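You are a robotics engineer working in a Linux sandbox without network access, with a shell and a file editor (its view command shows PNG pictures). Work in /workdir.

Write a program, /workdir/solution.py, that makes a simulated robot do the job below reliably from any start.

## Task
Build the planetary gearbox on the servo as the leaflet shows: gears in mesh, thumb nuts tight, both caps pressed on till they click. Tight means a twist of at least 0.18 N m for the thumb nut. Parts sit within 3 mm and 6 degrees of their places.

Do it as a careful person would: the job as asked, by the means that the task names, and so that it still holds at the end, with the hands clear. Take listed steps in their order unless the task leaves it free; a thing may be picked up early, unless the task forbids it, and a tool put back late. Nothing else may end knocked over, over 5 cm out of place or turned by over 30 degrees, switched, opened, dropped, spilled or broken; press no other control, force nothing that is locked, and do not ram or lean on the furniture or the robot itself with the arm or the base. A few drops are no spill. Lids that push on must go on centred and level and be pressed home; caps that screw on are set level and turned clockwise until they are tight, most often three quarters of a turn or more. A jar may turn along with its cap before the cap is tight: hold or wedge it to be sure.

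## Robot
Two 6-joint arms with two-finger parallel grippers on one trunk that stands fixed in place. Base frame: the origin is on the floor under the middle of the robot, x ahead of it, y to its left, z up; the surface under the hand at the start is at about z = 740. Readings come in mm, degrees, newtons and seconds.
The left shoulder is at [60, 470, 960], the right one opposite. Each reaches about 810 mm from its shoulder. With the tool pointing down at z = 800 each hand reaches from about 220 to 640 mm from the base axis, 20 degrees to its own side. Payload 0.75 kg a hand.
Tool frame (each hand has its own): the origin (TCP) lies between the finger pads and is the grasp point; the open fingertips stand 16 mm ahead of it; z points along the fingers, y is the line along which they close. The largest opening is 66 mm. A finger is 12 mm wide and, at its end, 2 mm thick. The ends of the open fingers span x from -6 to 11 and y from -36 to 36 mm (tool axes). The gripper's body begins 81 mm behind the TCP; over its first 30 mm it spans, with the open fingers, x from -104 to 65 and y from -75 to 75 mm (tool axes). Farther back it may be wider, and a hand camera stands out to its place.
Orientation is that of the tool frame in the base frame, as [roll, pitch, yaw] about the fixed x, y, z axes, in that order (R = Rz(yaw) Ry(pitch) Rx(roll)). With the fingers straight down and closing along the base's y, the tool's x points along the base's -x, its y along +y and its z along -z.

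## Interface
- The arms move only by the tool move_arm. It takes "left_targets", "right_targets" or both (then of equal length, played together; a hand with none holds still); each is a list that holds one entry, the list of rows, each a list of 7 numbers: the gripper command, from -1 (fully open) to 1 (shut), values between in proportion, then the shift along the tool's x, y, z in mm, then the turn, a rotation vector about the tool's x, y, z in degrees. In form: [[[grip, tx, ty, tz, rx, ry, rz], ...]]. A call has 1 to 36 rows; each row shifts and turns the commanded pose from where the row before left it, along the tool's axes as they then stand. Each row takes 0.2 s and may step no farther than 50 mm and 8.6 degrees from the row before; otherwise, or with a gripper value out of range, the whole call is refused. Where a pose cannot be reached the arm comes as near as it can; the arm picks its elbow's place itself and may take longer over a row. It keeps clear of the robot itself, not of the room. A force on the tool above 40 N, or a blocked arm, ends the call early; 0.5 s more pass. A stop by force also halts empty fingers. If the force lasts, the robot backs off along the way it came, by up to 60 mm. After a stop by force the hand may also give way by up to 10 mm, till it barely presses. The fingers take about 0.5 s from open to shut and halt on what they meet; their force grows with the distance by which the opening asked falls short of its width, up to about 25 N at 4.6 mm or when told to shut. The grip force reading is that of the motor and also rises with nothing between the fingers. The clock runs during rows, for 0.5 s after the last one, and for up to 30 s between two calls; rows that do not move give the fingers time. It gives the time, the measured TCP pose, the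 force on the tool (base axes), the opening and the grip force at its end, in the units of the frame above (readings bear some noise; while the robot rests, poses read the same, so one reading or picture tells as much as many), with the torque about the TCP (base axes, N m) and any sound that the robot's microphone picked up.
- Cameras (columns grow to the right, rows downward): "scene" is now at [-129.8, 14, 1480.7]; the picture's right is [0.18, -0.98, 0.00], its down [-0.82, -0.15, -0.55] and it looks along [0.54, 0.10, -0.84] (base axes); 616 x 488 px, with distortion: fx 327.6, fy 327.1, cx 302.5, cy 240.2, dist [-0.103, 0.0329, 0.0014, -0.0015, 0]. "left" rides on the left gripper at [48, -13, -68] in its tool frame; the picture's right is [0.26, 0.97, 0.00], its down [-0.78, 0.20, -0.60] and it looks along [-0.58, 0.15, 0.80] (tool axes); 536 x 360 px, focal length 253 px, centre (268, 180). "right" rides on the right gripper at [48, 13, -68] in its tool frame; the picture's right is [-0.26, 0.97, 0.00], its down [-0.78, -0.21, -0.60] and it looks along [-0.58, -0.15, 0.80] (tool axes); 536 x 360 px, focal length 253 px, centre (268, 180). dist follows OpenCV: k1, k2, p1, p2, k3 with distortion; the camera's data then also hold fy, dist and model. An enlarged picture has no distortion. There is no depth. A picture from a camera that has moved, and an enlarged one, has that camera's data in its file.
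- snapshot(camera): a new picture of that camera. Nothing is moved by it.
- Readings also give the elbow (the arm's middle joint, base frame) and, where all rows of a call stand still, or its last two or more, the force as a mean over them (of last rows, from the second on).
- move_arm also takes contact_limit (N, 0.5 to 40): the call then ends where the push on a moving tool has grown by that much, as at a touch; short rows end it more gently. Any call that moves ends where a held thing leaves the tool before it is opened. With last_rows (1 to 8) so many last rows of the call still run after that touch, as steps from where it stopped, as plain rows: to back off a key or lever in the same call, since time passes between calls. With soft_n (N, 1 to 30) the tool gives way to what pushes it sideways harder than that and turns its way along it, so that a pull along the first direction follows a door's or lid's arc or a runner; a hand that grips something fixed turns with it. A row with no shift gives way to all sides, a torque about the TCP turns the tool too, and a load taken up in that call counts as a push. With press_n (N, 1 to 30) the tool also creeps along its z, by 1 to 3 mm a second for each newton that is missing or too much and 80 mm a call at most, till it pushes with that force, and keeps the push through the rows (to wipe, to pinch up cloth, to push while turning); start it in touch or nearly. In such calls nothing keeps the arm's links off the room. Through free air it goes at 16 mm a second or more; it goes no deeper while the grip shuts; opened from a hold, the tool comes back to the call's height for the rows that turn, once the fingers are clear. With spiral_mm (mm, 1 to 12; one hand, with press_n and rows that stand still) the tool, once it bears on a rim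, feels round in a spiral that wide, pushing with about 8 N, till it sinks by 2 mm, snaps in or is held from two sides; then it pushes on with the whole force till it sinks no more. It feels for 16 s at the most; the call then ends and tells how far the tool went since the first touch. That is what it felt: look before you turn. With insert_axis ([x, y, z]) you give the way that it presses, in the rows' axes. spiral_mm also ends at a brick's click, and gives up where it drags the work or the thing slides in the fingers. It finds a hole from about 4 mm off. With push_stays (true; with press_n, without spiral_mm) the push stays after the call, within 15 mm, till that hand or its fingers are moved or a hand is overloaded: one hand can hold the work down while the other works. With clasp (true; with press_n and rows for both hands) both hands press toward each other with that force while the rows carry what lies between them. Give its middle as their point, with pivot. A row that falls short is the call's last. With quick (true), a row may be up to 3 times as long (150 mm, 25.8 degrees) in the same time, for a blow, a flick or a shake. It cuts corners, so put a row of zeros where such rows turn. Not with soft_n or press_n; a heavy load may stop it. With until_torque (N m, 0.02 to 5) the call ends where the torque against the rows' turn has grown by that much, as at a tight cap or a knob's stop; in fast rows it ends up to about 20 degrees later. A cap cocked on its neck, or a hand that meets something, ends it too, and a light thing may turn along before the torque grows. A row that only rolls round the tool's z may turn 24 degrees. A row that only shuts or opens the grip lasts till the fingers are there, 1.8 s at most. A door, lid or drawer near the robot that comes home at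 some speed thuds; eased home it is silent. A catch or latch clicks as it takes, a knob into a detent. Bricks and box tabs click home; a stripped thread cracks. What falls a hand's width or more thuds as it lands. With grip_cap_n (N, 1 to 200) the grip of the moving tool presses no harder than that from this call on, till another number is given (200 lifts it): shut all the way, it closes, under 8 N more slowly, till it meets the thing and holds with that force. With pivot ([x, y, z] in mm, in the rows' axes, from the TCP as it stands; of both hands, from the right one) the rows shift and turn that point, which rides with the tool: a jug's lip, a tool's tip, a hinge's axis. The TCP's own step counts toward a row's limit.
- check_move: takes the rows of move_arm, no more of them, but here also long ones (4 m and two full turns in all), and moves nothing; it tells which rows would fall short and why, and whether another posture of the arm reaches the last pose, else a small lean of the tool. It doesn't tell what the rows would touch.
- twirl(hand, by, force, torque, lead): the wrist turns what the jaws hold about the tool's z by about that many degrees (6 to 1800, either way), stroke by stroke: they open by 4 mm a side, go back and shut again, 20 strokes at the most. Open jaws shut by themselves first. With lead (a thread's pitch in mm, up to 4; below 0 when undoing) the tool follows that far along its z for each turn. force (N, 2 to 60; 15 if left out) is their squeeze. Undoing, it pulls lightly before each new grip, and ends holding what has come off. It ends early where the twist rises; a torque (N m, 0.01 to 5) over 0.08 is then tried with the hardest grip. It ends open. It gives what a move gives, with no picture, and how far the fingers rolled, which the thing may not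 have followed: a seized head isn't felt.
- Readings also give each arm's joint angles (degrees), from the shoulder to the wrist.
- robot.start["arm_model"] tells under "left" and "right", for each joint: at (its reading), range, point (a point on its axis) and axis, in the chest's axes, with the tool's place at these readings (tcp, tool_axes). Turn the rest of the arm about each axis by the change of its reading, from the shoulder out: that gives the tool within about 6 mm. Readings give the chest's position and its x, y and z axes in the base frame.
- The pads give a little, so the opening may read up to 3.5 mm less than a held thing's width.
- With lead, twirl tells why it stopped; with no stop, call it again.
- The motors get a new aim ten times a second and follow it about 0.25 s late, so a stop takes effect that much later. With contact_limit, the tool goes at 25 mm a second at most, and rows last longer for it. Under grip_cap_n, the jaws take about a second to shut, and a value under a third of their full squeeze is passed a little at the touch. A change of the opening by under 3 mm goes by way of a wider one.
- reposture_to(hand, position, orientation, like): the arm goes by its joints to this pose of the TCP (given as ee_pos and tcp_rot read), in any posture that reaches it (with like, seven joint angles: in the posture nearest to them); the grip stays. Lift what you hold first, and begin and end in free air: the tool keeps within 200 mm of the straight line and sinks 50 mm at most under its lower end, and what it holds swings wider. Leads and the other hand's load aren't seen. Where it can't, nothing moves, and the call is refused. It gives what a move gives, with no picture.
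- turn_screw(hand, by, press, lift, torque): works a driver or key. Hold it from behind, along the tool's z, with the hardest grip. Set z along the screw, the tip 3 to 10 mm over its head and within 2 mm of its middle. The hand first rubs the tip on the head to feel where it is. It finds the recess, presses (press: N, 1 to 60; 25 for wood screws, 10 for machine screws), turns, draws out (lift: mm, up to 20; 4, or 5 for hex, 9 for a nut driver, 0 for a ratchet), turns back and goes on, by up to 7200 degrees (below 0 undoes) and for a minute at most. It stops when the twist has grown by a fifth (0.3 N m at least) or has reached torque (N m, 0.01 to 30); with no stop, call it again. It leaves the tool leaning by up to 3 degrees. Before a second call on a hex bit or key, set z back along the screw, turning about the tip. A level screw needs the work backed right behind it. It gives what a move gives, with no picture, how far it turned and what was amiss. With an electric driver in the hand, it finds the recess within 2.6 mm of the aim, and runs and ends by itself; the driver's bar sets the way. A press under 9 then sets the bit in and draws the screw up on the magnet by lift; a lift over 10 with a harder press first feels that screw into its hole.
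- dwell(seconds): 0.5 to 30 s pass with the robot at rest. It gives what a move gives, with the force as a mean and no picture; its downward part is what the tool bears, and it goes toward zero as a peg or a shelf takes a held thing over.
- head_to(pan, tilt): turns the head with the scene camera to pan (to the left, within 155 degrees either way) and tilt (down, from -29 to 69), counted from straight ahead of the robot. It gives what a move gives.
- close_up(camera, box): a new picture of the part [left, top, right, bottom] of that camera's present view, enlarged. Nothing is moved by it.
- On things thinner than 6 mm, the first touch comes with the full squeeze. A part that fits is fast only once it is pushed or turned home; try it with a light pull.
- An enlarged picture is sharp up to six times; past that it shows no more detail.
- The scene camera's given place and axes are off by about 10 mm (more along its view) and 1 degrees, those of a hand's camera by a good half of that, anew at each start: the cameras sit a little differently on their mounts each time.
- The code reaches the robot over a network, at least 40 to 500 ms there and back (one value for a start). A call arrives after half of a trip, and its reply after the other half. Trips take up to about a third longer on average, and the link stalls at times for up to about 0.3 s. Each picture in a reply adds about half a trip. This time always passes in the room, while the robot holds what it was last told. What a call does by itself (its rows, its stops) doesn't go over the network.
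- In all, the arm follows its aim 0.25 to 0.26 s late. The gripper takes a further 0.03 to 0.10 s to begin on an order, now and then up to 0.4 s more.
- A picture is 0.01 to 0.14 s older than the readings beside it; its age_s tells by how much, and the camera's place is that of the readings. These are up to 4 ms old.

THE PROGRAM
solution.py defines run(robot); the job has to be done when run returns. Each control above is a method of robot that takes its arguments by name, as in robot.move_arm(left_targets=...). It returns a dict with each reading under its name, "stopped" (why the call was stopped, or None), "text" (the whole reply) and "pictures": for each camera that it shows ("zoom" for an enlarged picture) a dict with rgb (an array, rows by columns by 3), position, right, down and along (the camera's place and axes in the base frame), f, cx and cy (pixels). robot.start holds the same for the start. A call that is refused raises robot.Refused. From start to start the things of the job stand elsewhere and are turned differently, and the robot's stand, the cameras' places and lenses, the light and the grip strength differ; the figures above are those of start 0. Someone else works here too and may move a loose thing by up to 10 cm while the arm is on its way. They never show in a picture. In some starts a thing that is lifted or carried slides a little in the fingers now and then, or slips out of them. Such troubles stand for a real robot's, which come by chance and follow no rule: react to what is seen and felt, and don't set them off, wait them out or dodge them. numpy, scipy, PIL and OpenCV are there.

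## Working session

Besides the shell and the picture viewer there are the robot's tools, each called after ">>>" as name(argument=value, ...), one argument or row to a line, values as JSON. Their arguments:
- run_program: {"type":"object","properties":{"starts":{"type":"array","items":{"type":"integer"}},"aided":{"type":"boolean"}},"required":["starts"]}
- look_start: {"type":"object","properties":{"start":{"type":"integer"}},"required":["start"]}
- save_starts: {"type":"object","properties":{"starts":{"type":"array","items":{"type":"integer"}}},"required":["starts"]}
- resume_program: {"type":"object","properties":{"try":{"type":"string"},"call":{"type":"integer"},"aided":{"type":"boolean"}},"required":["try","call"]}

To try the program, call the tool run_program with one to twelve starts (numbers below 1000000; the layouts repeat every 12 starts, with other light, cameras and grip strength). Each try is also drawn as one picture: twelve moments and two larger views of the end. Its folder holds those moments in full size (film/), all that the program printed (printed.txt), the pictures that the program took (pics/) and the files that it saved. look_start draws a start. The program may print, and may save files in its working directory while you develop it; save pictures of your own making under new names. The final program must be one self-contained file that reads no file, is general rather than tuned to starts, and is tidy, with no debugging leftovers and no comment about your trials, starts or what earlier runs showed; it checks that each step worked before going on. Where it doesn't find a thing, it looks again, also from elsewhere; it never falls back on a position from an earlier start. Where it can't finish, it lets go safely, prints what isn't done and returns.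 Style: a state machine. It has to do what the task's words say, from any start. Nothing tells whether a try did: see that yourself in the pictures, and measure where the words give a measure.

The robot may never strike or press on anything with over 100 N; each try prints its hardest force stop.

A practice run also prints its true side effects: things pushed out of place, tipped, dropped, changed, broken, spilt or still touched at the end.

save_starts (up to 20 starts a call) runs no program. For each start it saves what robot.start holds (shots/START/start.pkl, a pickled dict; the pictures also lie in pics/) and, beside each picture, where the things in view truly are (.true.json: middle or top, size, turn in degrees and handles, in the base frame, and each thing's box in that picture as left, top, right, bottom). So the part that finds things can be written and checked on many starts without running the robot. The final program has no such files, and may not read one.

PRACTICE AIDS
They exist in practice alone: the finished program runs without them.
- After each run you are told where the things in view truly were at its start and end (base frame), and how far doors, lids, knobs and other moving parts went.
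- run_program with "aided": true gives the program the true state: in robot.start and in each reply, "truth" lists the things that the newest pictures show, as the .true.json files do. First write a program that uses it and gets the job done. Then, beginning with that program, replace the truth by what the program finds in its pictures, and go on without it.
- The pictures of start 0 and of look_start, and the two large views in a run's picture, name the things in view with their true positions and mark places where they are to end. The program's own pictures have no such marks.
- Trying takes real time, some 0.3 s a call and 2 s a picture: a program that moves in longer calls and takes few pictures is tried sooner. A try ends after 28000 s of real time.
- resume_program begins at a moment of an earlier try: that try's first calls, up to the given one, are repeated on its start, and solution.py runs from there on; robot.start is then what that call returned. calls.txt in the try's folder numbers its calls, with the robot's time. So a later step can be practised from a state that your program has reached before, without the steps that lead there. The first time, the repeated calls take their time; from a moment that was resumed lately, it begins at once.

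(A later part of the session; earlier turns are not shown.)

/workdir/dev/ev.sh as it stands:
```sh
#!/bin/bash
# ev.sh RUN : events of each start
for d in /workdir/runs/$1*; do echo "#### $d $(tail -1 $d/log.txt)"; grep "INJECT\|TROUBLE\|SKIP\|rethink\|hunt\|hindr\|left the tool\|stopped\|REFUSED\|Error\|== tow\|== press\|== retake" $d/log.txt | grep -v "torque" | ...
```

```bash
cd /workdir/dev; cat src/60_bench.py src/70_plan.py
```

```text
# ---------------------------------------------------------------- the bench and the loose parts

TABLE_HEIGHT, BOARD_THICKNESS, BOARD_HALF = 740.0, 9.0, np.array([140.0, 315.0])
MAP_ORIGIN, MAP_CELL, MAP_SIZE = np.array([120.0, -480.0]), 2.0, (380, 570)


class Part:
    """A loose part: its pose has the origin at its foot and z along its axis."""

    def __init__(self, kind, pose, score=0.8, evidence=0.0):
        self.kind, self.pose, self.score, self.evidence = kind, pose, score, evidence
        self.inspected = False
        if kind is SLEEVE and pose[2, 2] < -0.5:
            self.pose = self.overturned

    @property
    def middle(self):
        return place(self.pose, (0, 0, self.kind.height / 2))

    @property
    def overturned(self):
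        """The pose with the origin at its top and z toward its foot."""
        return self.pose @ frame((0, 0, self.kind.height), rot("y", 180))

    def apart(self, point):
        return np.hypot(*(self.middle[:2] - point[:2]))


class Board:
    """The edges of the board, with the origin in the middle of its top."""

    def edges(self, eye):
        corners = np.c_[BOARD_HALF * [(1, 1), (-1, 1), (-1, -1), (1, -1)], np.zeros(4)]
        found = []
        for a, b in zip(corners, np.roll(corners, -1, axis=0)):
            points = np.linspace(a, b, 60)[2:-2]
            facing = np.cross(b - a, eye - a)[2] < 0
            for drop, weight in ((0, 0.4), (BOARD_THICKNESS, 1.0)) if facing else ((0, 1.0),):
                found.append((points - (0, 0, drop), np.tile((b - a) / norm(b - a), (len(points), 1)), np.full(len(points), weight)))
        return [np.concatenate(part) for part in zip(*found)]


class Bench:
    """The table, the board on it and the large things round them, mapped from one picture."""

    def __init__(self, view, servo):
        self.top, self.table = servo[2, 3], servo[2, 3] - BOARD_THICKNESS
        self.board = frame(servo[:3, 3])
        if not self.track(view, 90, 150):
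            raise Trouble("the board is not to be seen")
        flat = self._from_above(view, view.coloured(TABLE_COLOUR), self.table)
        flat |= self.inland(self._grid(self.top)).reshape(MAP_SIZE) > -8
        taken = cv2.morphologyEx(1 - flat, cv2.MORPH_OPEN, disc(32 / MAP_CELL))
        taken = np.pad(taken[8:-8, 8:-8], 8, constant_values=1)
        self.room = MAP_CELL * (cv2.distanceTransform(1 - taken, cv2.DIST_L2, 5) - cv2.distanceTransform(taken, cv2.DIST_L2, 5))

    def track(self, view, turn, reach):
        """Notes where the board lies, up to so many degrees and mm from where it was. Tells whether it shows."""
        poses = [inv(view.eye) @ self.board @ frame(axes=rot("z", yaw)) for yaw in range(-turn, turn + 1, 2)]
        fit = search(view, Board(), poses, doubt([100, 100, 1, 0.1, 0.1, 3]), reach, 6)[0]
        log("board", fit.score, fit.share, (view.eye @ fit.pose)[:3, 3], bearing((view.eye @ fit.pose)[:3, 0]))  #D
        if fit.score > 0.35:
            self.board = levelled(view.eye @ fit.pose)
            self.board[2, 3] = self.top
        return fit.score > 0.35

    @staticmethod
    def _grid(height):
        cells = np.indices(MAP_SIZE).reshape(2, -1).T
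        return np.c_[MAP_ORIGIN + MAP_CELL * cells, np.full(len(cells), height)]

    def _from_above(self, view, mask, height):
        pixels = view.pixels(self._grid(height)).reshape(*MAP_SIZE, 2).astype(np.float32)
        return cv2.remap(mask, pixels, None, cv2.INTER_NEAREST)

    @staticmethod
    def _cells(points):
        cells = np.round((np.asarray(points)[..., :2] - MAP_ORIGIN) / MAP_CELL).astype(int)
        return tuple(np.moveaxis(np.clip(cells, 0, np.subtract(MAP_SIZE, 1)), -1, 0))

    def inland(self, points):
        """How far points lie within the board's edge; below zero outside it."""
        local = (np.asarray(points)[..., :2] - self.board[:2, 3]) @ self.board[:2, :2]
        return (BOARD_HALF - np.abs(local)).min(axis=-1)

    def downhill(self, point):
        """The bearing that leads straight over the board's nearest edge."""
        local = (point[:2] - self.board[:2, 3]) @ self.board[:2, :2]
        axis = np.argmin(BOARD_HALF - np.abs(local))
        return bearing(self.board[:2, axis] * local[axis])

    def level(self, points, margin=0.0):
        return np.where(self.inland(points) > -margin, self.top, self.table)

    def clear(self, points):
        """How far points are from the large things round the work; below zero among them."""
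        return self.room[self._cells(points)]


def resting(kind, view, pixel, axes, level):
    """The pose of a part whose middle shows at a pixel and whose lowest point is at a level."""
    centre = np.array([0, 0, kind.height / 2])
    return frame(view.meet(pixel, level - ((kind.hull - centre) @ axes[2]).min()) - axes @ centre, axes)


def likeness(view, kind, pose):
    """How well a part's patch in the picture agrees with the pixels of its colour, from 0 to 1."""
    inside = np.bitwise_or.reduce([view.patch(place(pose, piece)) for piece in kind.pieces])
    band = int(np.clip(4 * view.f / pose[2, 3], 2, 25))
    x, y, width, height = cv2.boundingRect(inside)
    box = np.s_[max(y - band, 0):y + height + band, max(x - band, 0):x + width + band]
    inside, free, mask = inside[box], view.free[box], view.coloured(kind.colour)[box]
    around = cv2.dilate(inside, disc(band)) - inside
    within, without = ((mask * free * region).sum() / max((free * region).sum(), 1) for region in (inside, around))
    return np.clip((within - without) / kind.vivid, 0, 1)


def judged(view, kind, fit):
    """The part that a fit stands for, scored by its edges and its colour."""
    alike = likeness(view, kind, fit.pose)
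    return Part(kind, view.eye @ fit.pose, fit.score * min(1, 0.4 + fit.share) * alike ** 0.5, fit.evidence * alike)


def tipped(tilt, way, yaw=0.0):
    """The axes of a part that leans by an angle toward a bearing."""
    return rot("z", way) @ rot("y", tilt) @ rot("z", yaw - way)


def fit_part(view, kind, pixel, bench, slack, thorough, known=None):
    """The part of a kind that shows within `slack` mm of a pixel: upright, or if `thorough` in any posture."""
    spot = view.meet(pixel, bench.top + kind.height / 2)
    inland = bench.inland(spot)
    levels = [level for level, near in ((bench.top, inland > -slack - 8), (bench.table, inland < slack + 8)) if near]

    def attempt(attitudes, levels, deviations, keep):
        poses = [inv(view.eye) @ resting(kind, view, pixel, axes, level) for axes in attitudes for level in levels]
        spread = doubt(deviations, frame((0, 0, kind.height / 2)))
        return [judged(view, kind, fit) for fit in search(view, kind.shape, poses, spread, slack, keep)]

    upright = [rot("z", yaw) for yaw in (range(0, 120, 6) if kind is COVER else [0])]
    found = [part for level in levels for part in attempt(upright, [level], [20, 20, 1.5, 1, 1, 4], 2)]
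    for part in found:
        inland = bench.inland(part.pose[:3, 3])
        if inland < -2 if part.pose[2, 3] > bench.top - BOARD_THICKNESS / 2 else inland > 3 - kind.radius:
            part.score *= 0.85
    best = max(found, key=lambda part: part.score)
    if thorough:
        attitudes = []
        if abs(bench.inland(best.pose[:3, 3])) < kind.radius + 6:
            attitudes += [(tilt, bench.downhill(spot)) for tilt in (8, 16, 24, 35, 50, 65) if tilt * kind.radius < 900]
        if best.score < 0.7 and kind.lying:
            attitudes += [(tilt, way) for tilt in [25] + kind.lying for way in range(0, 360, 20)]
        others = attempt([rot("y", 180)], levels, [20, 20, 1.5, 1, 1, 4], 2) if kind.lying else []
        if attitudes:
            others += attempt([tipped(*attitude, bearing(best.pose[:2, 0])) for attitude in attitudes], levels[-1:], [5, 5, 5, 8, 8, 4], 8)
        if known is not None and lean(known) > 3:
            others += fit_anyhow(view, kind, [known], 4, 2)
        best = max([best] + others, key=lambda part: part.evidence * (1.12 if part is best else 1))
        sunk = bench.level(best.middle, -kind.radius) - place(best.pose, kind.hull)[:, 2].min()
        if lean(best.pose) > 60 and sunk > 0:
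            best.pose = frame(view.meet(view.pixels(best.middle[None])[0], best.middle[2] + sunk) - best.middle) @ best.pose
    return best


def fit_anyhow(view, kind, poses, reach, keep):
    """The parts of a kind that show near some poses, whatever they rest on."""
    spread = doubt([6, 6, 6, 8, 8, 4], frame((0, 0, kind.height / 2)))
    return [judged(view, kind, fit) for fit in search(view, kind.shape, [inv(view.eye) @ pose for pose in poses], spread, reach, keep)]


def fit_fallen(view, kind, middles, reach, known=None):
    """The part of a kind that shows in any posture with its middle within `reach` mm of one of some points."""
    if kind.lying:
        attitudes = [(0, 0), (180, 0)] + [(tilt, way) for tilt in {25, 55, 90, 125} for way in range(0, 360, 20)]
    else:
        attitudes = [(tilt, way, yaw) for tilt, ways in ((0, 1), (10, 6), (22, 12)) for way in np.arange(ways) * 360 / ways
                     for yaw in range(0, 120 if kind is COVER else 1, 20)]
    view.focus(kind.colour, 6)
    poses = [frame(middle, tipped(*attitude)) @ frame((0, 0, -kind.height / 2)) for middle in middles for attitude in attitudes]
    found = fit_anyhow(view, kind, poses, reach, 16) + ([] if known is None else fit_anyhow(view, kind, [known], reach, 2))
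    return max(found, key=lambda part: part.evidence)


def spot_parts(view, kind, bench, thorough=False):
    """The parts of a kind that the patches of its colour in a picture turn out to be."""
    scale = view.f / norm(view.meet(view.size / 2, bench.top) - view.eye[:3, 3])
    width = kind.waist if kind is COVER else 2 * kind.radius
    mask = cv2.morphologyEx(view.coloured(kind.colour) * view.free, cv2.MORPH_OPEN, disc(max(1, (1.8 if kind.colour is BLACK else 0.7) * scale)))
    count, labels, stats, centres = cv2.connectedComponentsWithStats(cv2.morphologyEx(mask, cv2.MORPH_CLOSE, disc(2 * scale)))
    found = []
    for label in range(1, count):
        spot = view.meet(centres[label], bench.top + kind.height / 2)
        area = stats[label, cv2.CC_STAT_AREA] * (norm(spot - view.eye[:3, 3]) / view.f) ** 2
        fill = area / (width * (0.75 * kind.height + 0.55 * width))
        if (0.4 if kind is COVER else 0.12) < fill < 3.2 and bench.clear(spot) > -12:
            seeds = [centres[label]]
            if fill > 1.3:
                pixels = np.argwhere(labels == label)[:, ::-1].astype(np.float32)
                seeds += list(cv2.kmeans(pixels, 2, None, (3, 10, 0.5), 2, cv2.KMEANS_PP_CENTERS)[2])
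            found += [fit_part(view, kind, seed, bench, 6 + 0.35 * kind.radius, thorough) for seed in seeds]
    return found


def sift(parts, eye, least=0.25):
    """The likeliest parts that can lie there together, as seen from an eye."""
    kept = []
    for part in sorted(parts, key=lambda part: -part.score - 0.25 * (part.kind.radius > 20)):
        sight = part.middle - eye
        crowded = any(norm(np.cross(sight, other.middle - eye)) / norm(sight) < min(other.kind.radius, 24) + 1
                      or other.kind is RING and 36 < part.apart(other.middle) < 57
                      or other.kind is COVER and part.kind is SLEEVE and part.apart(other.middle) < 74 for other in kept)
        if part.score > least and not crowded:
            kept.append(part)
    return kept
# ---------------------------------------------------------------- planning grasps and ways

HOVER, OVERTURNED, WORST_GRASP = 55.0, 135.0, 75.0
TILTS = (0, 12, 24, 34, 42, 49, 52, 55, 62, 70, 78, 90, -24, -34, -42, -48, -56, -66, -76, -90)
HAND_BODY = np.array(
    [(x, y, z) for x, z in ((-32, -81), (-5, -81), (22, -81), (-32, -105), (22, -105)) for y in np.linspace(-75, 75, 9)]
    + [(x, y, z) for x, z in ((-55, -90), (-80, -92), (-104, -94), (-100, -115)) for y in (-24, 0, 24)]
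    + [(x, y, z) for x, z in ((40, -68), (56, -65), (65, -73), (65, -90), (45, -110)) for y in (-25, 0, 25)]
    + [(*polar(42, angle), z) for angle in range(0, 360, 45) for z in (-150, -195, -240)], float)


def hand_points(width):
    """Points that outline the hand in the tool's frame; those of the fingertips come first."""
    fingers = Fingers(width)
    return np.vstack([fingers.corners(side, back) for back in (0, 7, 14, 24, 36, 50, 65) for side in (-1, 1)] + [HAND_BODY])


def bulk(part):
    """Upright cylinders (x, y, radius, top, bottom) that hold a part."""
    if part.kind is RING:
        return [(x, y, 8, z, 0) for x, y, z in place(part.pose, drum((48, RING.height)))]
    if lean(part.pose) < 10:
        return [(*part.pose[:2, 3], radius, part.pose[2, 3] + top, 0) for radius, _, top in part.kind.drums]
    hull = place(part.pose, part.kind.hull)
    return [(*part.middle[:2], norm(hull[:, :2] - part.middle[:2], axis=1).max(), hull[:, 2].max(), 0)]


def servo_bulk(servo):
    """Upright cylinders that hold the servo and all that can be on it."""
    x, y, foot = servo[:3, 3]
    return [(x, y, 67, foot + 38, 0), (x, y, SERVO_RADIUS + 1, foot + 93, foot + 38), (x, y, 24, foot + 102, 0)]


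def servo_pieces(servo, mounted):
    """Upright cylinders that follow the servo and the parts on it closely, for a hand that has to go in between."""
    posts = [(*place(servo, (x, y, 0))[:2], radius, servo[2, 3] + top, 0) for x, y, radius, _, top in servo_shape().solids]
    posts += [post for kind, point in mounted for post in bulk(Part(kind, servo @ frame(point)))]
    return [(x, y, radius - 2, top - 3, 0) for x, y, radius, top, _ in posts]


class Space:
    """What a hand must keep clear of: the bench and upright cylinders on it."""

    def __init__(self, bench, posts):
        self.bench, self.posts = bench, np.array([(0, 0, 0, 0, 0)] + posts, float)

    def gap_to_things(self, points):
        x, y, radius, top, bottom = self.posts.T[:, :, None]
        upright = np.maximum(points[:, 2] - top, bottom - points[:, 2])
        return np.maximum(np.hypot(points[:, 0] - x, points[:, 1] - y) - radius, upright).min()

    def gap_to_bench(self, points):
        return (points[:, 2] - self.bench.level(points, 2)).min()

    def trespass(self, points):
        """How deep low points reach in among the large things, whose heights are not known."""
        return np.minimum(8 - self.bench.clear(points), (self.bench.table + 110 - points[:, 2]) / 2).max()

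    def crowding(self, pose, points):
        """A cost that grows as the hand comes near things."""
        points = place(pose, points)
        return (max(0, 7 - self.gap_to_things(points)) ** 2 + max(0, 7 - self.gap_to_bench(points[24:])) ** 2
                + 4 * max(0, 1 - self.gap_to_bench(points[:24])) ** 2 + 0.8 * max(0, self.trespass(points)))


def upright_frame(pose):
    """A part's pose with the spin about its own axis taken out."""
    tilt = np.cross((0, 0, 1), pose[:3, 2])
    axis = tilt / norm(tilt) if norm(tilt) > 1e-6 else np.array([1.0, 0, 0])
    return frame(pose[:3, 3], nudge(np.r_[0, 0, 0, axis * lean(pose)])[:3, :3])


class Grasp:
    """A way to take a part: the fingers close across `yaw`, and lean by `tilt` about the line along which they close."""

    def __init__(self, arm, part, yaw, tilt, reverse=False):
        self.arm, self.part, self.yaw, self.tilt, self.cost = arm, part, yaw, tilt, np.inf
        kind = part.kind
        self.part_pose = base = part.overturned if reverse else part.pose
        self.waist, hold = kind.waist, kind.hold
        radius, bottom, top = max(kind.drums)
        if lean(base) > OVERTURNED:
            base, self.waist, hold = part.overturned, 2 * radius, max(kind.height - bottom - 9, 2)
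        elif abs(tilt) > 72 and top - bottom > 5:
            self.waist, hold = 2 * radius, (bottom + top) / 2 - 4
        self.opening = min(self.waist + 14, OPEN_WIDTH)
        cos, sin = np.abs(polar(1, tilt))
        self.pose = (upright_frame(base) @ frame((0, 0, hold + 4 * cos + 5 * sin), rot("z", yaw))
                     @ frame((0, 48.5 * (kind is RING), 0), rot("y", -tilt) @ FINGERS_DOWN)
                     @ frame((-(kind is not NUT) * 1.5 - 2 * sin, 0, -12)))
        self.grip = inv(self.pose) @ self.part_pose

    def assess(self, space):
        """Notes and returns how awkward and how crowded the grasp is, and how badly the camera sees the part before it."""
        if self.pose[2, 2] < -0.54:
            self.cost = max(awkwardness(self.arm, self.pose), awkwardness(self.arm, self.backed(HOVER)))
        if self.cost < np.inf:
            points = hand_points(self.opening)
            sight = np.linspace(self.part.middle, (self.backed(HOVER) @ self.arm.mount)[:3, 3], 8)[1:]
            self.cost += (max(space.crowding(self.backed(back), points) for back in (0, 25, HOVER))
                          + np.clip(space.trespass(sight) - 8, 0, 20) + np.clip(4 - space.gap_to_things(sight), 0, 12)
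                          + 0.15 * abs(self.tilt) + 20 * (release(self.part.kind, self.grip) >= 90))
        return self.cost

    def backed(self, distance):
        return backed(self.pose, distance)

    def sweep(self):
        """The points that the hand passes through on its way in."""
        return np.vstack([place(self.backed(back), hand_points(self.opening)) for back in (0, 25, HOVER)])


def backed(pose, distance):
    """A tool pose drawn back, half along the fingers and half upward."""
    way = np.array([0, 0, 1]) - pose[:3, 2]
    return frame(way * distance / norm(way)) @ pose


def awkwardness(arm, pose):
    """A cost for joint angles near their limits; infinite beyond them."""
    joints = arm.solve(pose)
    if (joints < JOINT_LOW).any() or (joints > JOINT_HIGH).any():
        return np.inf
    return 0.03 * abs(joints[5]) + 0.04 * abs(joints[3]) + 0.4 * max(0, 40 - joints[2]) + 0.4 * max(0, 26 - joints[4])


def grasps(arm, part, space, tilts=TILTS):
    """The grasps that an arm can make, cheapest first. A lying sleeve may be taken by either end."""
    leaning = lean(part.pose)
    lying = 60 < leaning < OVERTURNED
    swing = bearing(part.pose[:3, 2] if 30 < leaning < 150 else part.middle - arm.shoulder)
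    tilts = [tilt for tilt in tilts if (30 < abs(tilt) < 56 if leaning > OVERTURNED else lying or abs(tilt) < 56)]
    found = [Grasp(arm, part, swing + yaw, tilt, reverse) for yaw in range(-180, 180, 15) for tilt in tilts
             for reverse in {False, lying and part.kind is SLEEVE}]
    return sorted((grasp for grasp in found if grasp.assess(space) < WORST_GRASP), key=lambda grasp: grasp.cost)


def slant(grip):
    """The angle between the fingers and the axis of a part that they hold at the pose `grip`."""
    return np.degrees(np.arctan2(grip[0, 2], -grip[2, 2]))


def release(kind, grip):
    """The lean at which a held part is let go. One that the hand cannot stand upright is laid on its side, to be taken anew."""
    rest = max(0, abs(slant(grip)) - (48 if slant(grip) > 0 else 53))
    return rest if rest <= kind.steady else max(90, abs(slant(grip)) - 46)


def footing(kind, grip):
    """The frame (tool axes) that lies on the bench when a part, held at the pose `grip`, is put down."""
    axes = rot("y", np.sign(slant(grip)) * release(kind, grip)) @ grip[:3, :3]
    hull = place(grip, kind.hull) @ axes
    return frame(axes @ np.r_[hull[:, :2].mean(axis=0), hull[:, 2].min()], axes)


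def righting(arm, part, space):
    """How hard it is for an arm to take a lying part so that it can stand it upright."""
    tilts = [(0, 62), (180, -56), (0, min(50 + part.kind.steady, 90))]
    return min(50, *(Grasp(arm, part, bearing(part.pose[:3, 2]) + yaw, tilt).assess(space) for yaw, tilt in tilts))


def way(arm, start, goal, space, points):
    """The stops of the lowest way from one tool pose to another that passes clear over things, or None."""
    ends = [place(pose, points) for pose in (start, goal)]
    near = max(0, *map(space.trespass, ends))
    for height in max(start[2, 3], goal[2, 3]) + np.arange(0, 200, 12):
        up, over = (arm.within_reach(raised(pose, height - pose[2, 3])) for pose in (start, goal))
        legs = [arm.line(a, b, 25, 12) for a, b in ((start, up), (up, over), (over, goal))]
        joints = np.array([arm.solve(pose) for leg in legs for pose in leg])
        if (joints[:, 3:] < JOINT_LOW[3:] - 2).any() or (joints[:, 3:] > JOINT_HIGH[3:] + 4).any():
            continue
        rising, level, sinking = (np.vstack([place(pose, points) for pose in leg]) for leg in legs)
        if (space.gap_to_things(level) > 14 and space.gap_to_bench(level) > 14 and space.trespass(level) <= near
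                and all(space.gap_to_things(leg) > min(space.gap_to_things(end), 10) - 3 for leg, end in zip((rising, sinking), ends))):
            return [up, over, goal]
    return None
```

```bash
cd /workdir/dev; cat src/40_arm.py; cat src/30_parts.py; cat exp/drop.py; cat src/00_head.py
```

```text
# ---------------------------------------------------------------- the arms

TOOL_LENGTH, FOREARM, UPPER_ARM, WRIST_REACH = 199.72, 300.0, np.array([59.5, 0.0, 300.0]), 599.0
FINGERS_DOWN = np.diag([-1.0, 1.0, -1.0])
OPEN_WIDTH, FINGERTIP = 66.0, np.array([0.0, 0.0, 16.0])
JOINT_LOW = np.array([-170, -95, 26, -120, 14, -168.0])
JOINT_HIGH = np.array([170, 69, 165, 120, 122, 168.0])
FRICTION = np.array([0.14, 0, 0.38, 0.18, 0.25, 0.25])    # degrees by which a moving joint trails its command
GIVE = np.array([0, 0.18, 0.28, 0, 0, 0])                 # degrees by which a joint yields to 1 N m
SHOULDER_DROOP, SHOULDER_FRICTION, ELBOW_DROOP = -0.00245, 0.00175, -0.38    # the first two per mm of the wrist's reach


class Arm:
    """One arm: its kinematics with calibrated errors, its camera, and moves that allow for friction."""

    def __init__(self, robot, side):
        self.robot, self.side = robot, side
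        self.sign = -1 if side == "left" else 1
        self.shoulder = np.add(robot.start["chest position"], robot.start["arm_model"][side]["point"][1])
        self.offsets = np.zeros(6)
        self.heading = np.zeros(6)
        self.grip = -1.0
        self.held = None
        self.clicked = self.out_of_step = False
        self._read(robot.start)
        self.command = self.forward(self.joints)
        picture = robot.start["pictures"][side]
        self.camera = Camera(robot, side, picture)
        self.mount = self.stated_mount = inv(self.command) @ camera_pose(picture)

    # kinematics

    def forward(self, joints):
        a, b, c, d, e, f = np.radians(joints)
        axes = about_z(self.sign * a) @ about_y(b)
        elbow = self.shoulder + axes @ UPPER_ARM
        axes = axes @ about_y(c)
        wrist = elbow + FOREARM * axes[:, 2]
        axes = axes @ about_z(self.sign * d) @ about_y(e) @ about_z(self.sign * f)
        return frame(wrist + TOOL_LENGTH * axes[:, 2], axes)

    def inverse(self, pose):
        """Joint angles for a pose; the arm is stretched out where the pose is too far away."""
        wrist = pose[:3, 3] - TOOL_LENGTH * pose[:3, 2] - self.shoulder
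        upper, crook = norm(UPPER_ARM), np.arctan2(UPPER_ARM[0], UPPER_ARM[2])
        bend = np.arccos(np.clip((wrist @ wrist - upper ** 2 - FOREARM ** 2) / (2 * upper * FOREARM), -1, 1))
        swing = np.arctan2(wrist[1], wrist[0])
        lift = (np.arctan2(np.hypot(*wrist[:2]), wrist[2]) - crook
                - np.arctan2(FOREARM * np.sin(bend), upper + FOREARM * np.cos(bend)))
        hand = (about_z(swing) @ about_y(lift + bend + crook)).T @ pose[:3, :3]
        return np.degrees([self.sign * swing, lift, bend + crook, self.sign * np.arctan2(hand[1, 2], hand[0, 2]),
                           np.arccos(np.clip(hand[2, 2], -1, 1)), self.sign * np.arctan2(hand[2, 1], -hand[2, 0])])

    def solve(self, pose):
        """The joint readings at which the tool truly has this pose."""
        return self.inverse(pose) - self.offsets

    def reaches(self, pose, spare=0.0):
        """Whether the joints stay within their ranges; `spare` degrees below zero widen these."""
        joints = self.solve(pose)
        return bool((joints >= JOINT_LOW + spare).all() and (joints <= JOINT_HIGH - min(spare, 0) / 2).all())

    def within_reach(self, pose):
        """A pose, drawn in toward the shoulder if the arm would be all but stretched there."""
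        wrist = pose[:3, 3] - TOOL_LENGTH * pose[:3, 2] - self.shoulder
        excess = np.hypot(*wrist[:2]) - np.sqrt(max(WRIST_REACH ** 2 - wrist[2] ** 2, 0))
        return frame((*polar(-max(excess, 0), bearing(wrist)), 0)) @ pose

    def distance(self, point):
        return np.hypot(*(point[:2] - self.shoulder[:2]))

    def stance(self, point, tilt=0.0, roll=0.0):
        """A tool pose with the fingers down, tilted outward and rolled; at roll 0 the camera is on the near side."""
        swing = bearing(np.asarray(point) - self.shoulder)
        return frame(point, rot("z", swing) @ rot("y", -tilt) @ rot("z", roll) @ FINGERS_DOWN)

    def _attitude(self, pose):
        axes = rot("z", -bearing(pose[:3, 3] - self.shoulder)) @ pose[:3, :3] @ FINGERS_DOWN
        return Rotation.from_matrix(axes).as_euler("XYZ", degrees=True)

    def _with_attitude(self, point, attitude):
        return frame(point, rot("z", bearing(point - self.shoulder)) @ rot("XYZ", attitude) @ FINGERS_DOWN)

    @property
    def tool(self):
        return self.forward(self.joints + self.offsets)

    # readings

    def _polish(self, joints, pose):
        """Joint angles that agree with a pose reading, which has finer steps than they have."""
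        here = self.forward(joints)
        rows = np.array([gap(here, self.forward(joints + 0.01 * unit)) * 100 for unit in np.eye(6)]).T
        return joints + np.linalg.solve(rows.T @ rows + 0.3 * np.eye(6), rows.T @ gap(here, pose))

    def _read(self, reply):
        side = self.side
        pose = frame(reply[side + "_ee_pos"], rot("xyz", reply[side + "_tcp_rot"]))
        self.joints = self._polish(np.delete(reply[side + "_joint angles"], 2), pose)
        self.width = reply[side + "_width"]
        self.force = np.array(reply[side + "_wrist_force"])
        self.twist = self.tool[:3, 2] @ reply[side + "_moment"]
        for sound in re.findall("snap|click|pop", "".join(re.findall("heard:.*", reply["text"]))):
            self.clicked = sound != "pop"
        self.reply = reply

    # moves

    def lead(self, joints):
        """How far the command must lie beyond a joint's angle for it to get there, against weight and friction."""
        reach = 306 * np.sin(np.radians(joints[1] + 11.2)) + FOREARM * np.sin(np.radians(joints[1] + joints[2]))
        shoulder = reach * (SHOULDER_DROOP + self.heading[1] * SHOULDER_FRICTION)
        return self.heading * FRICTION + [0, shoulder, ELBOW_DROOP, 0, 0, 0]

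    def send(self, commands, stride=48.0, **options):
        """Plays commanded poses as rows of at most `stride` mm. Tells whether all of them ran."""
        rows = []
        for command in commands:
            step = gap(self.command, command)
            count = int(max(norm(step[:3]) / stride, norm(step[3:]) / 8.4)) + 1
            for k in range(count, 0, -1):
                step = gap(self.command, command) / k
                rows.append([float(self.grip), *map(float, step)])
                self.command = self.command @ nudge(step)
        return self._play(rows, **options)

    def _play(self, rows, **options):
        for first in range(0, len(rows), 36):
            self._read(self.robot.move_arm(**{self.side + "_targets": [rows[first:first + 36]]}, **options))
            if self.reply["stopped"] or "out of reach" in self.reply["text"]:
                self.heading, self.command, self.out_of_step = np.zeros(6), self.forward(self.joints), True
                return False
        return True

    def follow(self, path, still=0, **options):
        """Goes through joint readings, leading each joint by the amount that friction holds it back."""
        last, aim, commands = self.joints, self.inverse(self.command), []
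        for joints in path:
            moving = np.abs(joints - last) > 0.04
            self.heading = np.where(moving, np.sign(joints - last), self.heading)
            last = np.where(moving, joints, last)
            aim = np.where(moving, joints + self.lead(joints), aim)
            aim[2] = max(aim[2], 15)
            commands.append(self.forward(aim))
        return self.send(commands + commands[-1:] * still, **options)

    def roll(self, degrees, rate=24.0, **options):
        """Turns the hand about its own axis by `rate` degrees a row. Tells whether all rows ran."""
        count = int(abs(degrees) / rate) + 1
        self.command = self.command @ nudge([0, 0, 0, 0, 0, degrees])
        return self._play([[float(self.grip), 0, 0, 0, 0, 0, float(degrees / count)]] * count, **options)

    def press(self, newtons):
        """Pushes straight down on what the tool touches, by bending the joints that bear such a force."""
        levers = np.array([self.tool[2, 3] - self.forward(self.joints + self.offsets + 0.01 * unit)[2, 3] for unit in np.eye(6)])
        bend = GIVE * newtons * levers / 1000 / np.radians(0.01)
        self.heading[1:3] = 1
        start = self.inverse(self.command)
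        goal = np.where(GIVE > 0, self.joints + self.lead(self.joints) + bend, start)
        return self.send([self.forward(start + (goal - start) * share) for share in (0.25, 0.5, 0.75, 1, 1, 1)])

    def line(self, start, goal, step=40.0, turn=7.0):
        """Tool poses along a straight line."""
        first, last = self._attitude(start), self._attitude(goal)
        run = goal[:3, 3] - start[:3, 3]
        count = int(max(norm(run) / step, norm(last - first) / turn)) + 1
        return [self._with_attitude(start[:3, 3] + share * run, first + share * (last - first))
                for share in np.arange(1, count + 1) / count]

    def move(self, *goals, step=40.0, ease=4.0):
        """Goes through free air by straight lines, slowly over the last `ease` mm."""
        stops = [self.tool, *goals]
        if not self.reaches(goals[-1], -9):
            raise Trouble(f"the {self.side} arm cannot get there")
        path = [self.solve(pose) for start, goal in zip(stops, goals) for pose in self.line(start, goal, step)]
        before = path[-2] if len(path) > 1 else self.joints
        length = max(norm(gap(self.forward(before), self.forward(path[-1])) * [1, 1, 1, 2, 2, 2]), 1e-6)
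        if length > 2 * ease:
            path[-1:-1] = [path[-1] + (before - path[-1]) * ease * k / length for k in (1.0, 0.3)]
        if not self.follow(path, still=1):
            raise Trouble(f"the {self.side} arm was stopped on its way")

    def settle(self, goal, across=0.6, along=1.5, tries=6):
        """Corrects small errors until the fingertips are within the given mm of the goal, sideways and in height."""
        if self.out_of_step:
            self.synchronise()
        trims = np.zeros(6)
        for attempt in range(tries):
            miss = place(self.tool, FINGERTIP) - place(goal, FINGERTIP)
            twist = norm(gap(self.tool, goal)[3:])
            log("   settle", miss, twist, self.solve(goal) - self.joints, self.heading.astype(int))  #D
            if max(np.hypot(*miss[:2]) / across, abs(miss[2]) / along, twist / 1.2) < 1 + 0.12 * attempt:
                return
            joints = self._cheapest(goal)
            asked = joints - self.joints
            trims *= (trims * asked > 0) & (np.abs(asked) > 0.04)
            self.follow([joints + trims], still=1, stride=9)
            short = np.clip(joints - self.joints, -0.5, 0.5)
            trims = np.where(short * asked > 0.6 * np.minimum(asked ** 2, 0.25), np.clip(trims + 0.7 * short, -0.5, 0.5), 0)
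        if norm(place(self.tool, FINGERTIP) - place(goal, FINGERTIP)) > across + along + 3:
            raise Trouble(f"the {self.side} hand is held off its aim")

    def _cheapest(self, goal):
        """Joint readings that bring the fingertips to the goal while the wrist, which sticks and slips, stays as it is."""
        joints = self.solve(goal)
        keep = np.abs(joints - self.joints) < [0, 0, 0, 0.45, 0.45, 0.6]
        joints = np.where(keep, self.joints, joints)
        tips = [place(self.forward(joints + self.offsets + 0.01 * unit), FINGERTIP) for unit in np.eye(7, 6, -1)[:4]]
        rows = (np.array(tips[1:]) - tips[0]).T * 100
        joints[:3] += np.linalg.solve(rows.T @ rows + 0.05 * np.eye(3), rows.T @ (place(goal, FINGERTIP) - tips[0]))
        return joints

    def synchronise(self):
        """Makes the commanded pose known again, by naming it outright. For free air only."""
        self.heading, self.out_of_step = np.zeros(6), False
        self.command = command = self.forward(self.joints + self.lead(self.joints))
        self._read(self.robot.reposture_to(
            hand=self.side, position=command[:3, 3].tolist(), like=self.reply[self.side + "_joint angles"],
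            orientation=Rotation.from_matrix(command[:3, :3]).as_euler("xyz", degrees=True).tolist()))

    def relax(self):
        """Takes all push out of the joints, leaving the tool where it is."""
        self.heading = np.zeros(6)
        self.send([self.forward(self.joints + self.lead(self.joints))], stride=9)

    def jaws(self, width, **options):
        """Opens the fingers to a width, or shuts them with width 0."""
        self.grip = 1 - 2 * min(width, OPEN_WIDTH) / OPEN_WIDTH
        self.send([self.command] * 2, **options)

    def look(self, point=None, radius=0.0):
        """A picture from the hand's camera with the fingers left out, enlarged round a ball where one is given."""
        view = self.camera.look(self.tool @ self.mount, point, radius)
        for patch in Fingers(self.width).patches():
            view.blank(place(inv(self.mount), patch), 1.5 * view.f / self.camera.focal)
        return view
# ---------------------------------------------------------------- the kit

PLATE_TOP, CARRIER_TOP, PIN_TOP, SHAFT_TOP, STUD_TOP = 44.0, 48.0, 72.0, 90.0, 86.0
SERVO_RADIUS, PIN_CIRCLE, STUD_CIRCLE = 74.0, 30.0, 64.0


def bore(radius, height):
    return [(radius + 0.85, height, 0.6, 0.6, 0), (radius, height - 0.85, 1, 0.6, 0), (radius, 0, 0, 0, 0)]


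def post(radius, foot, top):
    return [(radius + 5, foot, 0, 0, 0), (radius, foot, 0, 0.5, 1), (radius, top - 1.3, 1, 0, 0),
            (radius - 1.3, top, 1, 0, 0), (0, top, 0, 0, 0)]


def gear(height, hole):
    return [(0, 0, 0, 0, 0), (hole + 0.4, 0, 0, 1, 0), (11.7, 0, 0, 0, 0), (12.5, 0.75, 0.4, 0, 0), (12.5, 11.45, 0, 0.4, 0),
            (11.7, 12.25, 0.5, 0.5, 0), (9.97, 12.25, 0, 0.6, 1), (9.97, height - 0.75, 1, 0.6, 0),
            (9.25, height, 1, 0.6, 0)] + bore(hole, height)


def cap(radius, height, edge, dot):
    return [(0, 0, 0, 0, 0), (radius - edge, 0, 1, 0, 0), (radius, edge, 1, 0, 1), (radius, height - edge, 1, 0.6, 0),
            (radius - edge, height, 1, 0, 0), (dot, height, 0, 1, 0), (0, height, 0, 0, 0)]


class Kind:
    """One kind of part.

    `drums` (radius, bottom, top) make up its bulk. `waist` is the width that is gripped, with the fingertips
    `hold` above its foot. `lying` are the tilts at which it rests on its side. `colour` holds one or more sets of
    ranges of hue, saturation and brightness, within which the share `vivid` of it lies. `pieces` are the convex
    pieces of it that hide what lies behind, where those are not its drums.
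    """

    def __init__(self, name, count, drums, waist, hold, lying, colour, vivid, profile, extras=(), pieces=None):
        self.name, self.count, self.drums, self.waist, self.hold = name, count, drums, waist, hold
        self.lying, self.colour, self.vivid = lying, colour, vivid
        self.radius, _, self.height = np.max(drums, axis=0)
        self.steady = 0.65 * bearing((0.45 * self.height, drums[0][0]))    # let go at this lean, it drops on its foot
        bulk = [drum((radius, bottom), (radius, top)) for radius, bottom, top in drums]
        self.hull, self.pieces = np.vstack(bulk), pieces or bulk
        self.bodies = [(0, 0, profile)] + list(extras)
        self.shape = Shape(self.bodies, spacing=0.5 if self.radius < 30 else 1.2)


TABLE_COLOUR = (162, 202, 0.14, 0.6, 0.3, 9)
BLACK = (-40, 320, 0, 0.6, 0, 0.4)
WHITE = (-40, 320, 0, 0.07, 0.5, 9, -40, 20, 0, 0.15, 0.5, 9, 80, 320, 0, 0.15, 0.5, 9)

RING = Kind("ring gear", 1, [(54.5, 0, 17.5)], 12, 6, [], (203, 235, 0.4, 1, 0.15, 9), 0.7, [
    (48, 0, 0, 0, 0), (54.5, 0, 1, 0, 1), (54.5, 17.3, 1, 1, 0), (47.9, 17.3, 0.3, 0.3, 0), (47.8, 16, 0, 0, 0)],
    pieces=[np.array([[*polar(radius, angle + edge), z] for radius in (44, 54.5) for edge in (0, 15) for z in (0, 17.5)])
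            for angle in range(0, 360, 15)])
BUSH = Kind("flanged bush", 3, [(9, 0, 1.5), (6, 0, 22)], 12, 10, [98], (27, 100, 0.5, 1, 0.12, 1.1), 0.6, [
    (0, 0, 0, 0, 0), (4.6, 0, 0, 1, 0), (8.95, 0, 0.6, 0, 0), (8.95, 1.5, 1, 0.6, 0), (5.93, 1.5, 0, 0.6, 1),
    (5.93, 22, 1, 0.6, 0), (4.2, 22, 1, 0.3, 0), (4.2, 0, 0, 0, 0)])
PLANET = Kind("planet gear", 3, [(17, 2, 11), (10, 0, 22)], 20, 14.5, [90, 122], (12, 33, 0.56, 1, 0.2, 9), 0.8,
              gear(22, 6.2))
SUN = Kind("sun gear", 1, [(17, 2, 11), (10, 0, 31)], 20, 20, [90, 109], (42, 68, 0.55, 1, 0.4, 9), 0.8,
           gear(31, 4.2))
MAGNET = Kind("magnet cap", 1, [(9, 0, 13.8)], 18, 3.5, [90], (-20, 11, 0.3, 1, 0.25, 9), 0.75,
              cap(8.93, 13.8, 0.5, 4))
SLEEVE = Kind("spacer sleeve", 3, [(7.5, 0, 30)], 15, 19, [90], BLACK, 0.85, [
    (0, 0, 0, 0, 0), (4.15, 0, 0, 0.6, 0), (7.5, 0, 1, 1, 1), (7.5, 30, 1, 1, 0), (4.15, 30, 0.6, 0.6, 0),
    (3.3, 29.1, 0, 0, 0)])
COVER = Kind("cover", 1, [(74, 0, 4.5), (18, 4.5, 21.4)], 36, 8, [], BLACK, 0.7, [
    (0, 4.4, 0, 0, 0), (73.8, 4.4, 0, 0, 0), (73.8, 4.5, 1, 1, 0), (72.1, 4.5, 0, 0.7, 0), (17.9, 4.5, 0, 1, 1),
    (17.9, 21.3, 1, 1, 0), (11.1, 21.3, 1, 0.5, 0), (11.1, 0, 0, 0, 0)],
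    extras=[(*polar(STUD_CIRCLE, angle), [(9, 4.5, 0, 0, 0), (6.7, 4.5, 0, 1, 0), (4, 4.5, 0, 1, 0), (0, 4.5, 0, 0, 0)])
            for angle in (60, 180, 300)],
    pieces=[drum((18, 4.5), (18, 21.4))])
NUT = Kind("thumb nut", 3, [(7, 0, 5), (13, 5, 14)], 26, 4.5, [45, 90], WHITE, 0.8, [
    (0, 0, 0, 0, 0), (3.7, 0, 0, 1, 0), (7, 0, 1, 1, 0.5), (7, 5, 0, 0.5, 0), (13.03, 5, 1, 0.6, 1),
    (13.03, 14, 1, 1, 0)] + bore(3.3, 14))
ENCODER = Kind("encoder cap", 1, [(22, 0, 17)], 44, 5, [90], (105, 160, 0.3, 1, 0.15, 9), 0.75,
               cap(21.9, 17, 1, 9.1))
KINDS = [RING, BUSH, PLANET, SUN, MAGNET, SLEEVE, COVER, NUT, ENCODER]


def servo_shape(mounted=()):
    """The servo with the parts (kind, position) that sit on it."""
    kinds = [kind for kind, _ in mounted]
    bodies = [(0, 0, [(0, 38.1, 0, 0, 0), (74, 38.1, 1, 0, 0), (73.65, PLATE_TOP, 1, 1, 0), (0, PLATE_TOP, 0, 0, 0)]),
              (0, 0, post(3.95, 49.3, SHAFT_TOP))]
    if RING not in kinds:
        bodies.append((0, 0, [(60, PLATE_TOP, 0, 0, 0), (47.1, PLATE_TOP, 0, 0.5, 0), (47.1, 46, 1, 1, 0),
                              (45.1, CARRIER_TOP, 1, 0, 0), (0, CARRIER_TOP, 0, 0, 0)]))
    bodies += [(*polar(PIN_CIRCLE, angle), post(3.95, CARRIER_TOP, PIN_TOP)) for angle in (0, 120, 240)]
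    bodies += [(*polar(STUD_CIRCLE, angle), post(2.95, PLATE_TOP, STUD_TOP)) for angle in (60, 180, 300)]
    bodies += [(x + dx, y + dy, np.array(profile) + [0, z, 0, 0, 0]) for kind, (x, y, z) in mounted for dx, dy, profile in kind.bodies]
    shape = Shape(bodies, spacing=1.0)
    if RING in kinds:
        shape.solids = [solid for solid in shape.solids if solid[2] != RING.radius]
        shape.solids += [(*polar(49, angle), 5.5, PLATE_TOP, 61) for angle in range(0, 360, 8)]
    return shape


class Fingers:
    """The outline of both fingers in the tool's frame, at a given opening."""

    def __init__(self, width):
        self.half = max(width, 0) / 2

    def corners(self, side, back):
        """The four corners of a finger's cross-section, so far back from its tip."""
        inner = self.half + 0.1 * back
        outer = self.half + 2 + 0.43 * back
        far, near = -1.85 - 0.355 * back, 7.93 + 0.195 * back
        return np.array([[x, side * y, 16 - back] for x in (far, near) for y in (inner, outer)])

    def edges(self, eye):
        share = np.linspace(0.06, 0.94, 30)[:, None]
        lines = []
        for side in (-1, 1):
            tip = self.corners(side, 0)
            lines += [(tip[0], tip[2]), (tip[0], self.corners(side, 45)[0]), (tip[3], self.corners(side, 22)[3])]
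        points = np.concatenate([a + share * (b - a) for a, b in lines])
        tangents = np.repeat([(b - a) / norm(b - a) for a, b in lines], len(share), axis=0)
        return points, tangents, np.ones(len(points))

    def patches(self):
        """Convex pieces that cover the fingers as the hand's camera sees them."""
        for side in (-1, 1):
            yield np.vstack([self.corners(side, 0), self.corners(side, 62)])
            yield np.array([[x, side * y, z] for x, z in ((16, -16), (-10, -16), (24, -34), (24, -46), (-20, -46))
                            for y in (self.half + 7, self.half + 45)])
# test harness: opens the jaws on some carries to exercise the recovery
_start = int(_os.getcwd().split('start')[-1]); _rng = np.random.default_rng(_start * 7 + int(_os.getcwd().split('/')[-1][:3])); _dropped = set()
_D['max'] = 1500
P_DROP = 0.33
_travel = Cell.travel
def _drop_travel(self, arm, goal):
    key = len(self.todo)
    if arm.held and key not in _dropped and _rng.random() < P_DROP and norm(goal[:3, 3] - PARKS[arm.side]) > 1:
        _dropped.add(key)
        self.park(self.right if arm is self.left else self.left); arm.synchronise()
        stops = way(arm, arm.tool, goal, self.space(), self.outline(arm))
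        if stops:
            path = arm.line(stops[0], stops[1], 5, 2)
            k = int(len(path) * (_rng.random() if _rng.random() < .6 else 1 - .25 * _rng.random()))
            arm.move(stops[0], path[min(k, len(path) - 1)], step=30)
            name = arm.held.kind.name; where = (arm.tool @ arm.held.pose)[:3, 3]
            arm.jaws(min(arm.width + 14, 66))
            log('INJECT', name, where, 'servo dist', norm(where[:2] - self.servo[:2, 3]), 'lean', lean(arm.tool @ arm.held.pose))
            raise Trouble('test drop')
    return _travel(self, arm, goal)
Cell.travel = _drop_travel
_give_up = Job.on_give_up
def _skip(self):
    log('SKIP', self.seat.kind.name, self.faults, truth(self.seat.kind.name))
    for arm in self.arms:
        self.withdraw(arm)
        if arm.held: arm.jaws(66); arm.held = None
    seat = self.todo.pop(0); seat.kind.count -= 1
    self.parts = [p for p in self.parts if not self.aboard(p)]
    self.rounds = self.setbacks = self.retries = self.shifts = 0; self.brought = False; self.lost = self.cramped = self.goal = None
    return 'decide'
Job.on_give_up = _skip
_recover = Job.on_recover
def _short(self):
    return 'give_up' if self.setbacks > 4 or self.rounds > 14 else _recover(self)
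Job.on_recover = _short
_screw = Job.on_screw
def _quick(self):
    if len(self.todo) == 4: return _screw(self)
    self.left.relax(); self.let_go(self.left, NUT.waist); self.mounted.append((NUT, self.seat.point(self.height))); self.todo.pop(0)
    self.rounds = self.setbacks = self.retries = self.shifts = 0; self.brought = False
    return 'decide'
Job.on_screw = _quick
_work = Fitter.work_down
def _shallow(self, arm, seat, yaw):
    if seat.kind in (MAGNET, ENCODER) and _start % 2:
        return self.lower(arm, seat, yaw, seat.height + 3)
    return _work(self, arm, seat, yaw)
Fitter.work_down = _shallow
"""Builds the planetary gearbox on the servo, in the leaflet's order.

Units are mm, degrees and newtons; poses are 4 x 4 matrices in the base frame unless named otherwise.
"""
import itertools
import re

import cv2
import numpy as np
from numpy.linalg import inv, norm
from scipy.optimize import least_squares
from scipy.spatial.distance import cdist
from scipy.spatial.transform import Rotation

cv2.setNumThreads(1)

EDGE_SLOPE = 0.04     # step of log brightness per pixel that counts as half an edge
EDGE_NOISE = 3.0      # pixels of doubt per edge point, allowing for errors that neighbours share


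class Trouble(Exception):
    """A step did not go as planned."""


class Rethink(Trouble):
    """A closer look has changed what is known of a part."""
```

```bash
cd /workdir/dev; W=150 ./ev.sh 027_start121; W=150 ./ev.sh 027_start130
```

```text
#### /workdir/runs/027_start121 1156 2131.8 real 4087 s, cpu 179 s
141  INJECT flanged bush [450.54 213.54 872.9 ] servo dist 80.21 lean 0.27
141  TROUBLE test drop
152  TROUBLE the flanged bush is not on its post
170  hunt 0.00 0.00 [456.08 312.58 788.44] 3.88 [('flanged b', [651.0, 62.0, 760.0], 0, -20.0), ('flanged b', [522.0, 392.0, 760.0], 0, -155.0), ('fla
174  hunt 0.30 22.19 [506.33 351.17 807.72] 49.49 [('flanged b', [651.0, 62.0, 760.0], 0, -20.0), ('flanged b', [522.0, 392.0, 760.0], 0, -155.0), ('f
233  hindrances flanged bush [424.95 339.58 757.68] [] True
266  rethink the flanged bush lies otherwise than it seemed
266  hindrances flanged bush [381.96 71.59 747.8 ] ['spacer sleeve'] False
269  TROUBLE the spacer sleeve is not where it was seen
287  rethink the flanged bush lies otherwise than it seemed
385  INJECT planet gear [486.05 110.39 798.13] servo dist 150.25 lean 0.47
385  TROUBLE test drop
459  INJECT magnet cap [475.22 282.41 864.8 ] servo dist 27.82 lean 0.11
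459  TROUBLE test drop
470  TROUBLE the magnet cap is not on its post
488  hunt 0.83 131.19 [464.47 263.01 801.6 ] 39.76 [('magnet ca', [460.0, 270.0, 807.0], 139, 105.0)]
492  hunt 0.90 148.83 [465.68 267.59 799. ] 36.67 [('magnet ca', [460.0, 270.0, 807.0], 139, 105.0)]
492  hindrances magnet cap [465.68 267.59 799. ] [] False
492  TROUBLE the magnet cap cannot be brought within reach
506  hindrances magnet cap [465.68 267.59 799. ] [] False
506  TROUBLE the magnet cap cannot be brought within reach
518  hindrances magnet cap [465.68 267.59 799. ] [] False
518  TROUBLE the magnet cap cannot be brought within reach
518  SKIP magnet cap [] [('magnet ca', [460.0, 270.0, 807.0], 139, 105.0)]
561  INJECT spacer sleeve [376.78 -19.06 800.04] servo dist 302.14 lean 0.26
561  TROUBLE test drop
579  hunt 0.31 22.50 [471.73 280.5 804.65] 17.52 [('spacer sl', [506.0, -119.0, 764.0], 0, -79.0), ('spacer sl', [391.0, -27.0, 748.0], 90, -121.0), (
583  hunt 0.20 9.72 [473.98 242.25 786.76] 19.35 [('spacer sl', [506.0, -119.0, 764.0], 0, -79.0), ('spacer sl', [391.0, -27.0, 748.0], 90, -121.0), (
633  rethink the spacer sleeve lies otherwise than it seemed
645  INJECT spacer sleeve [294.37 113.22 778.23] servo dist 246.56 lean 13.51
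645  TROUBLE test drop
650  TROUBLE there is no clear way for the hand
655  TROUBLE there is no clear way for the hand
660  TROUBLE there is no clear way for the hand
665  TROUBLE there is no clear way for the hand
665  SKIP spacer sleeve [] [('spacer sl', [424.0, 277.0, 808.0], 0, -19.0), ('spacer sl', [347.0, 78.0, 748.0], 90, -124.0), ('spacer sl', [529.0, 313
668  TROUBLE there is no clear way for the hand
671  TROUBLE there is no clear way for the hand
675  TROUBLE there is no clear way for the hand
678  TROUBLE there is no clear way for the hand
681  TROUBLE there is no clear way for the hand
681  SKIP cover [] [('gearbox c', [616.0, -64.0, 760.0], 0, -88.0)]
693  INJECT thumb nut [310.96 -8.03 876.29] servo dist 323.87 lean 0.07
693  TROUBLE test drop
726  TROUBLE the thumb nut does not catch its thread
891  INJECT encoder cap [ 458.53 -163.75 801.36] servo dist 431.25 lean 0.48
891  TROUBLE test drop
1036  == press
1046  >> move_arm stopped in row 6 (left hand): the force on the tool passed its limit at 40 N (the readings are from after the stop); the commanded p
1050  TROUBLE the encoder cap is not on its post
1068  hunt 0.86 160.79 [538.67 143.58 825.03] 49.33 []
1072  hunt 0.85 231.78 [539.67 145.49 828.6 ] 50.63 []
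1087  TROUBLE the left hand is held off its aim
1118  >> move_arm heard: thud | stopped in row 15 (left hand): the held thing left the tool; the commanded pose is now the measured one
1118  TROUBLE the left arm was stopped on its way
1150  TROUBLE the encoder cap is not on its post
1150  SKIP encoder cap [] []
#### /workdir/runs/027_start130 1254 1849.4 real 3372 s, cpu 198 s
164  INJECT flanged bush [381.39 -10.2 797.59] servo dist 223.47 lean 0.20
164  TROUBLE test drop
302  INJECT planet gear [600.42 328.26 795.6 ] servo dist 192.49 lean 0.18
302  TROUBLE test drop
392  == press
411  INJECT spacer sleeve [323.47 18.5 859.87] servo dist 225.08 lean 0.26
411  TROUBLE test drop
527  >> move_arm stopped in row 8 (right hand): the held thing left the tool; the commanded pose is now the measured one
527  TROUBLE the right arm was stopped on its way
552  INJECT cover [301.59 -43.19 791.65] servo dist 287.89 lean 1.27
552  TROUBLE test drop
570  hunt 0.08 1.51 [431.49 176.87 784.47] 28.23 [('gearbox c', [300.0, -43.0, 751.0], 0, -7.0)]
574  hunt 0.03 0.01 [441.92 210.98 780.56] 33.50 [('gearbox c', [300.0, -43.0, 751.0], 0, -7.0)]
623  TROUBLE no cover is to be seen
648  hunt 0.08 2.06 [430.69 177.83 785.94] 29.36 [('gearbox c', [300.0, -43.0, 751.0], 0, -7.0)]
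652  hunt 0.06 0.58 [461.3 167.96 798.71] 15.56 [('gearbox c', [300.0, -43.0, 751.0], 0, -7.0)]
701  TROUBLE no cover is to be seen
726  hunt 0.09 2.78 [434.12 175.53 799.33] 30.71 [('gearbox c', [300.0, -43.0, 751.0], 0, -7.0)]
730  hunt 0.04 0.17 [442.92 212.25 778.34] 31.13 [('gearbox c', [300.0, -43.0, 751.0], 0, -7.0)]
779  TROUBLE no cover is to be seen
779  SKIP cover [] [('gearbox c', [300.0, -43.0, 751.0], 0, -7.0)]
898  INJECT thumb nut [428.38 125.33 860.61] servo dist 81.49 lean 0.14
898  TROUBLE test drop
908  TROUBLE the thumb nut is not on its post
925  hunt 0.37 43.20 [468.94 168. 793.2 ] 118.94 [('thumb nut', [391.0, 211.0, 834.0], 0, -131.0), ('thumb nut', [437.0, 130.0, 762.0], 90, 156.0)]
929  hunt 0.05 0.62 [461.52 247.22 816.19] 121.50 [('thumb nut', [391.0, 211.0, 834.0], 0, -131.0), ('thumb nut', [437.0, 130.0, 762.0], 90, 156.0)]
950  rethink the thumb nut lies otherwise than it seemed
953  rethink the thumb nut lies otherwise than it seemed
964  TROUBLE the left hand is held off its aim
982  rethink the thumb nut lies otherwise than it seemed
993  TROUBLE the left hand is held off its aim
1011  rethink the thumb nut lies otherwise than it seemed
1022  TROUBLE the left hand is held off its aim
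1022  SKIP thumb nut [] [('thumb nut', [391.0, 211.0, 834.0], 0, -131.0), ('thumb nut', [437.0, 130.0, 762.0], 90, 156.0)]
1030  rethink the thumb nut lies otherwise than it seemed
1041  TROUBLE the left hand is held off its aim
1058  rethink the thumb nut lies otherwise than it seemed
1069  TROUBLE the left hand is held off its aim
1094  TROUBLE the left hand is held off its aim
1111  rethink the thumb nut lies otherwise than it seemed
1123  TROUBLE the thumb nut does not show in the fingers
1140  TROUBLE the thumb nut does not show in the fingers
1140  SKIP thumb nut [] [('thumb nut', [391.0, 211.0, 834.0], 0, -131.0), ('thumb nut', [437.0, 130.0, 762.0], 90, 156.0)]
1243  == press
```

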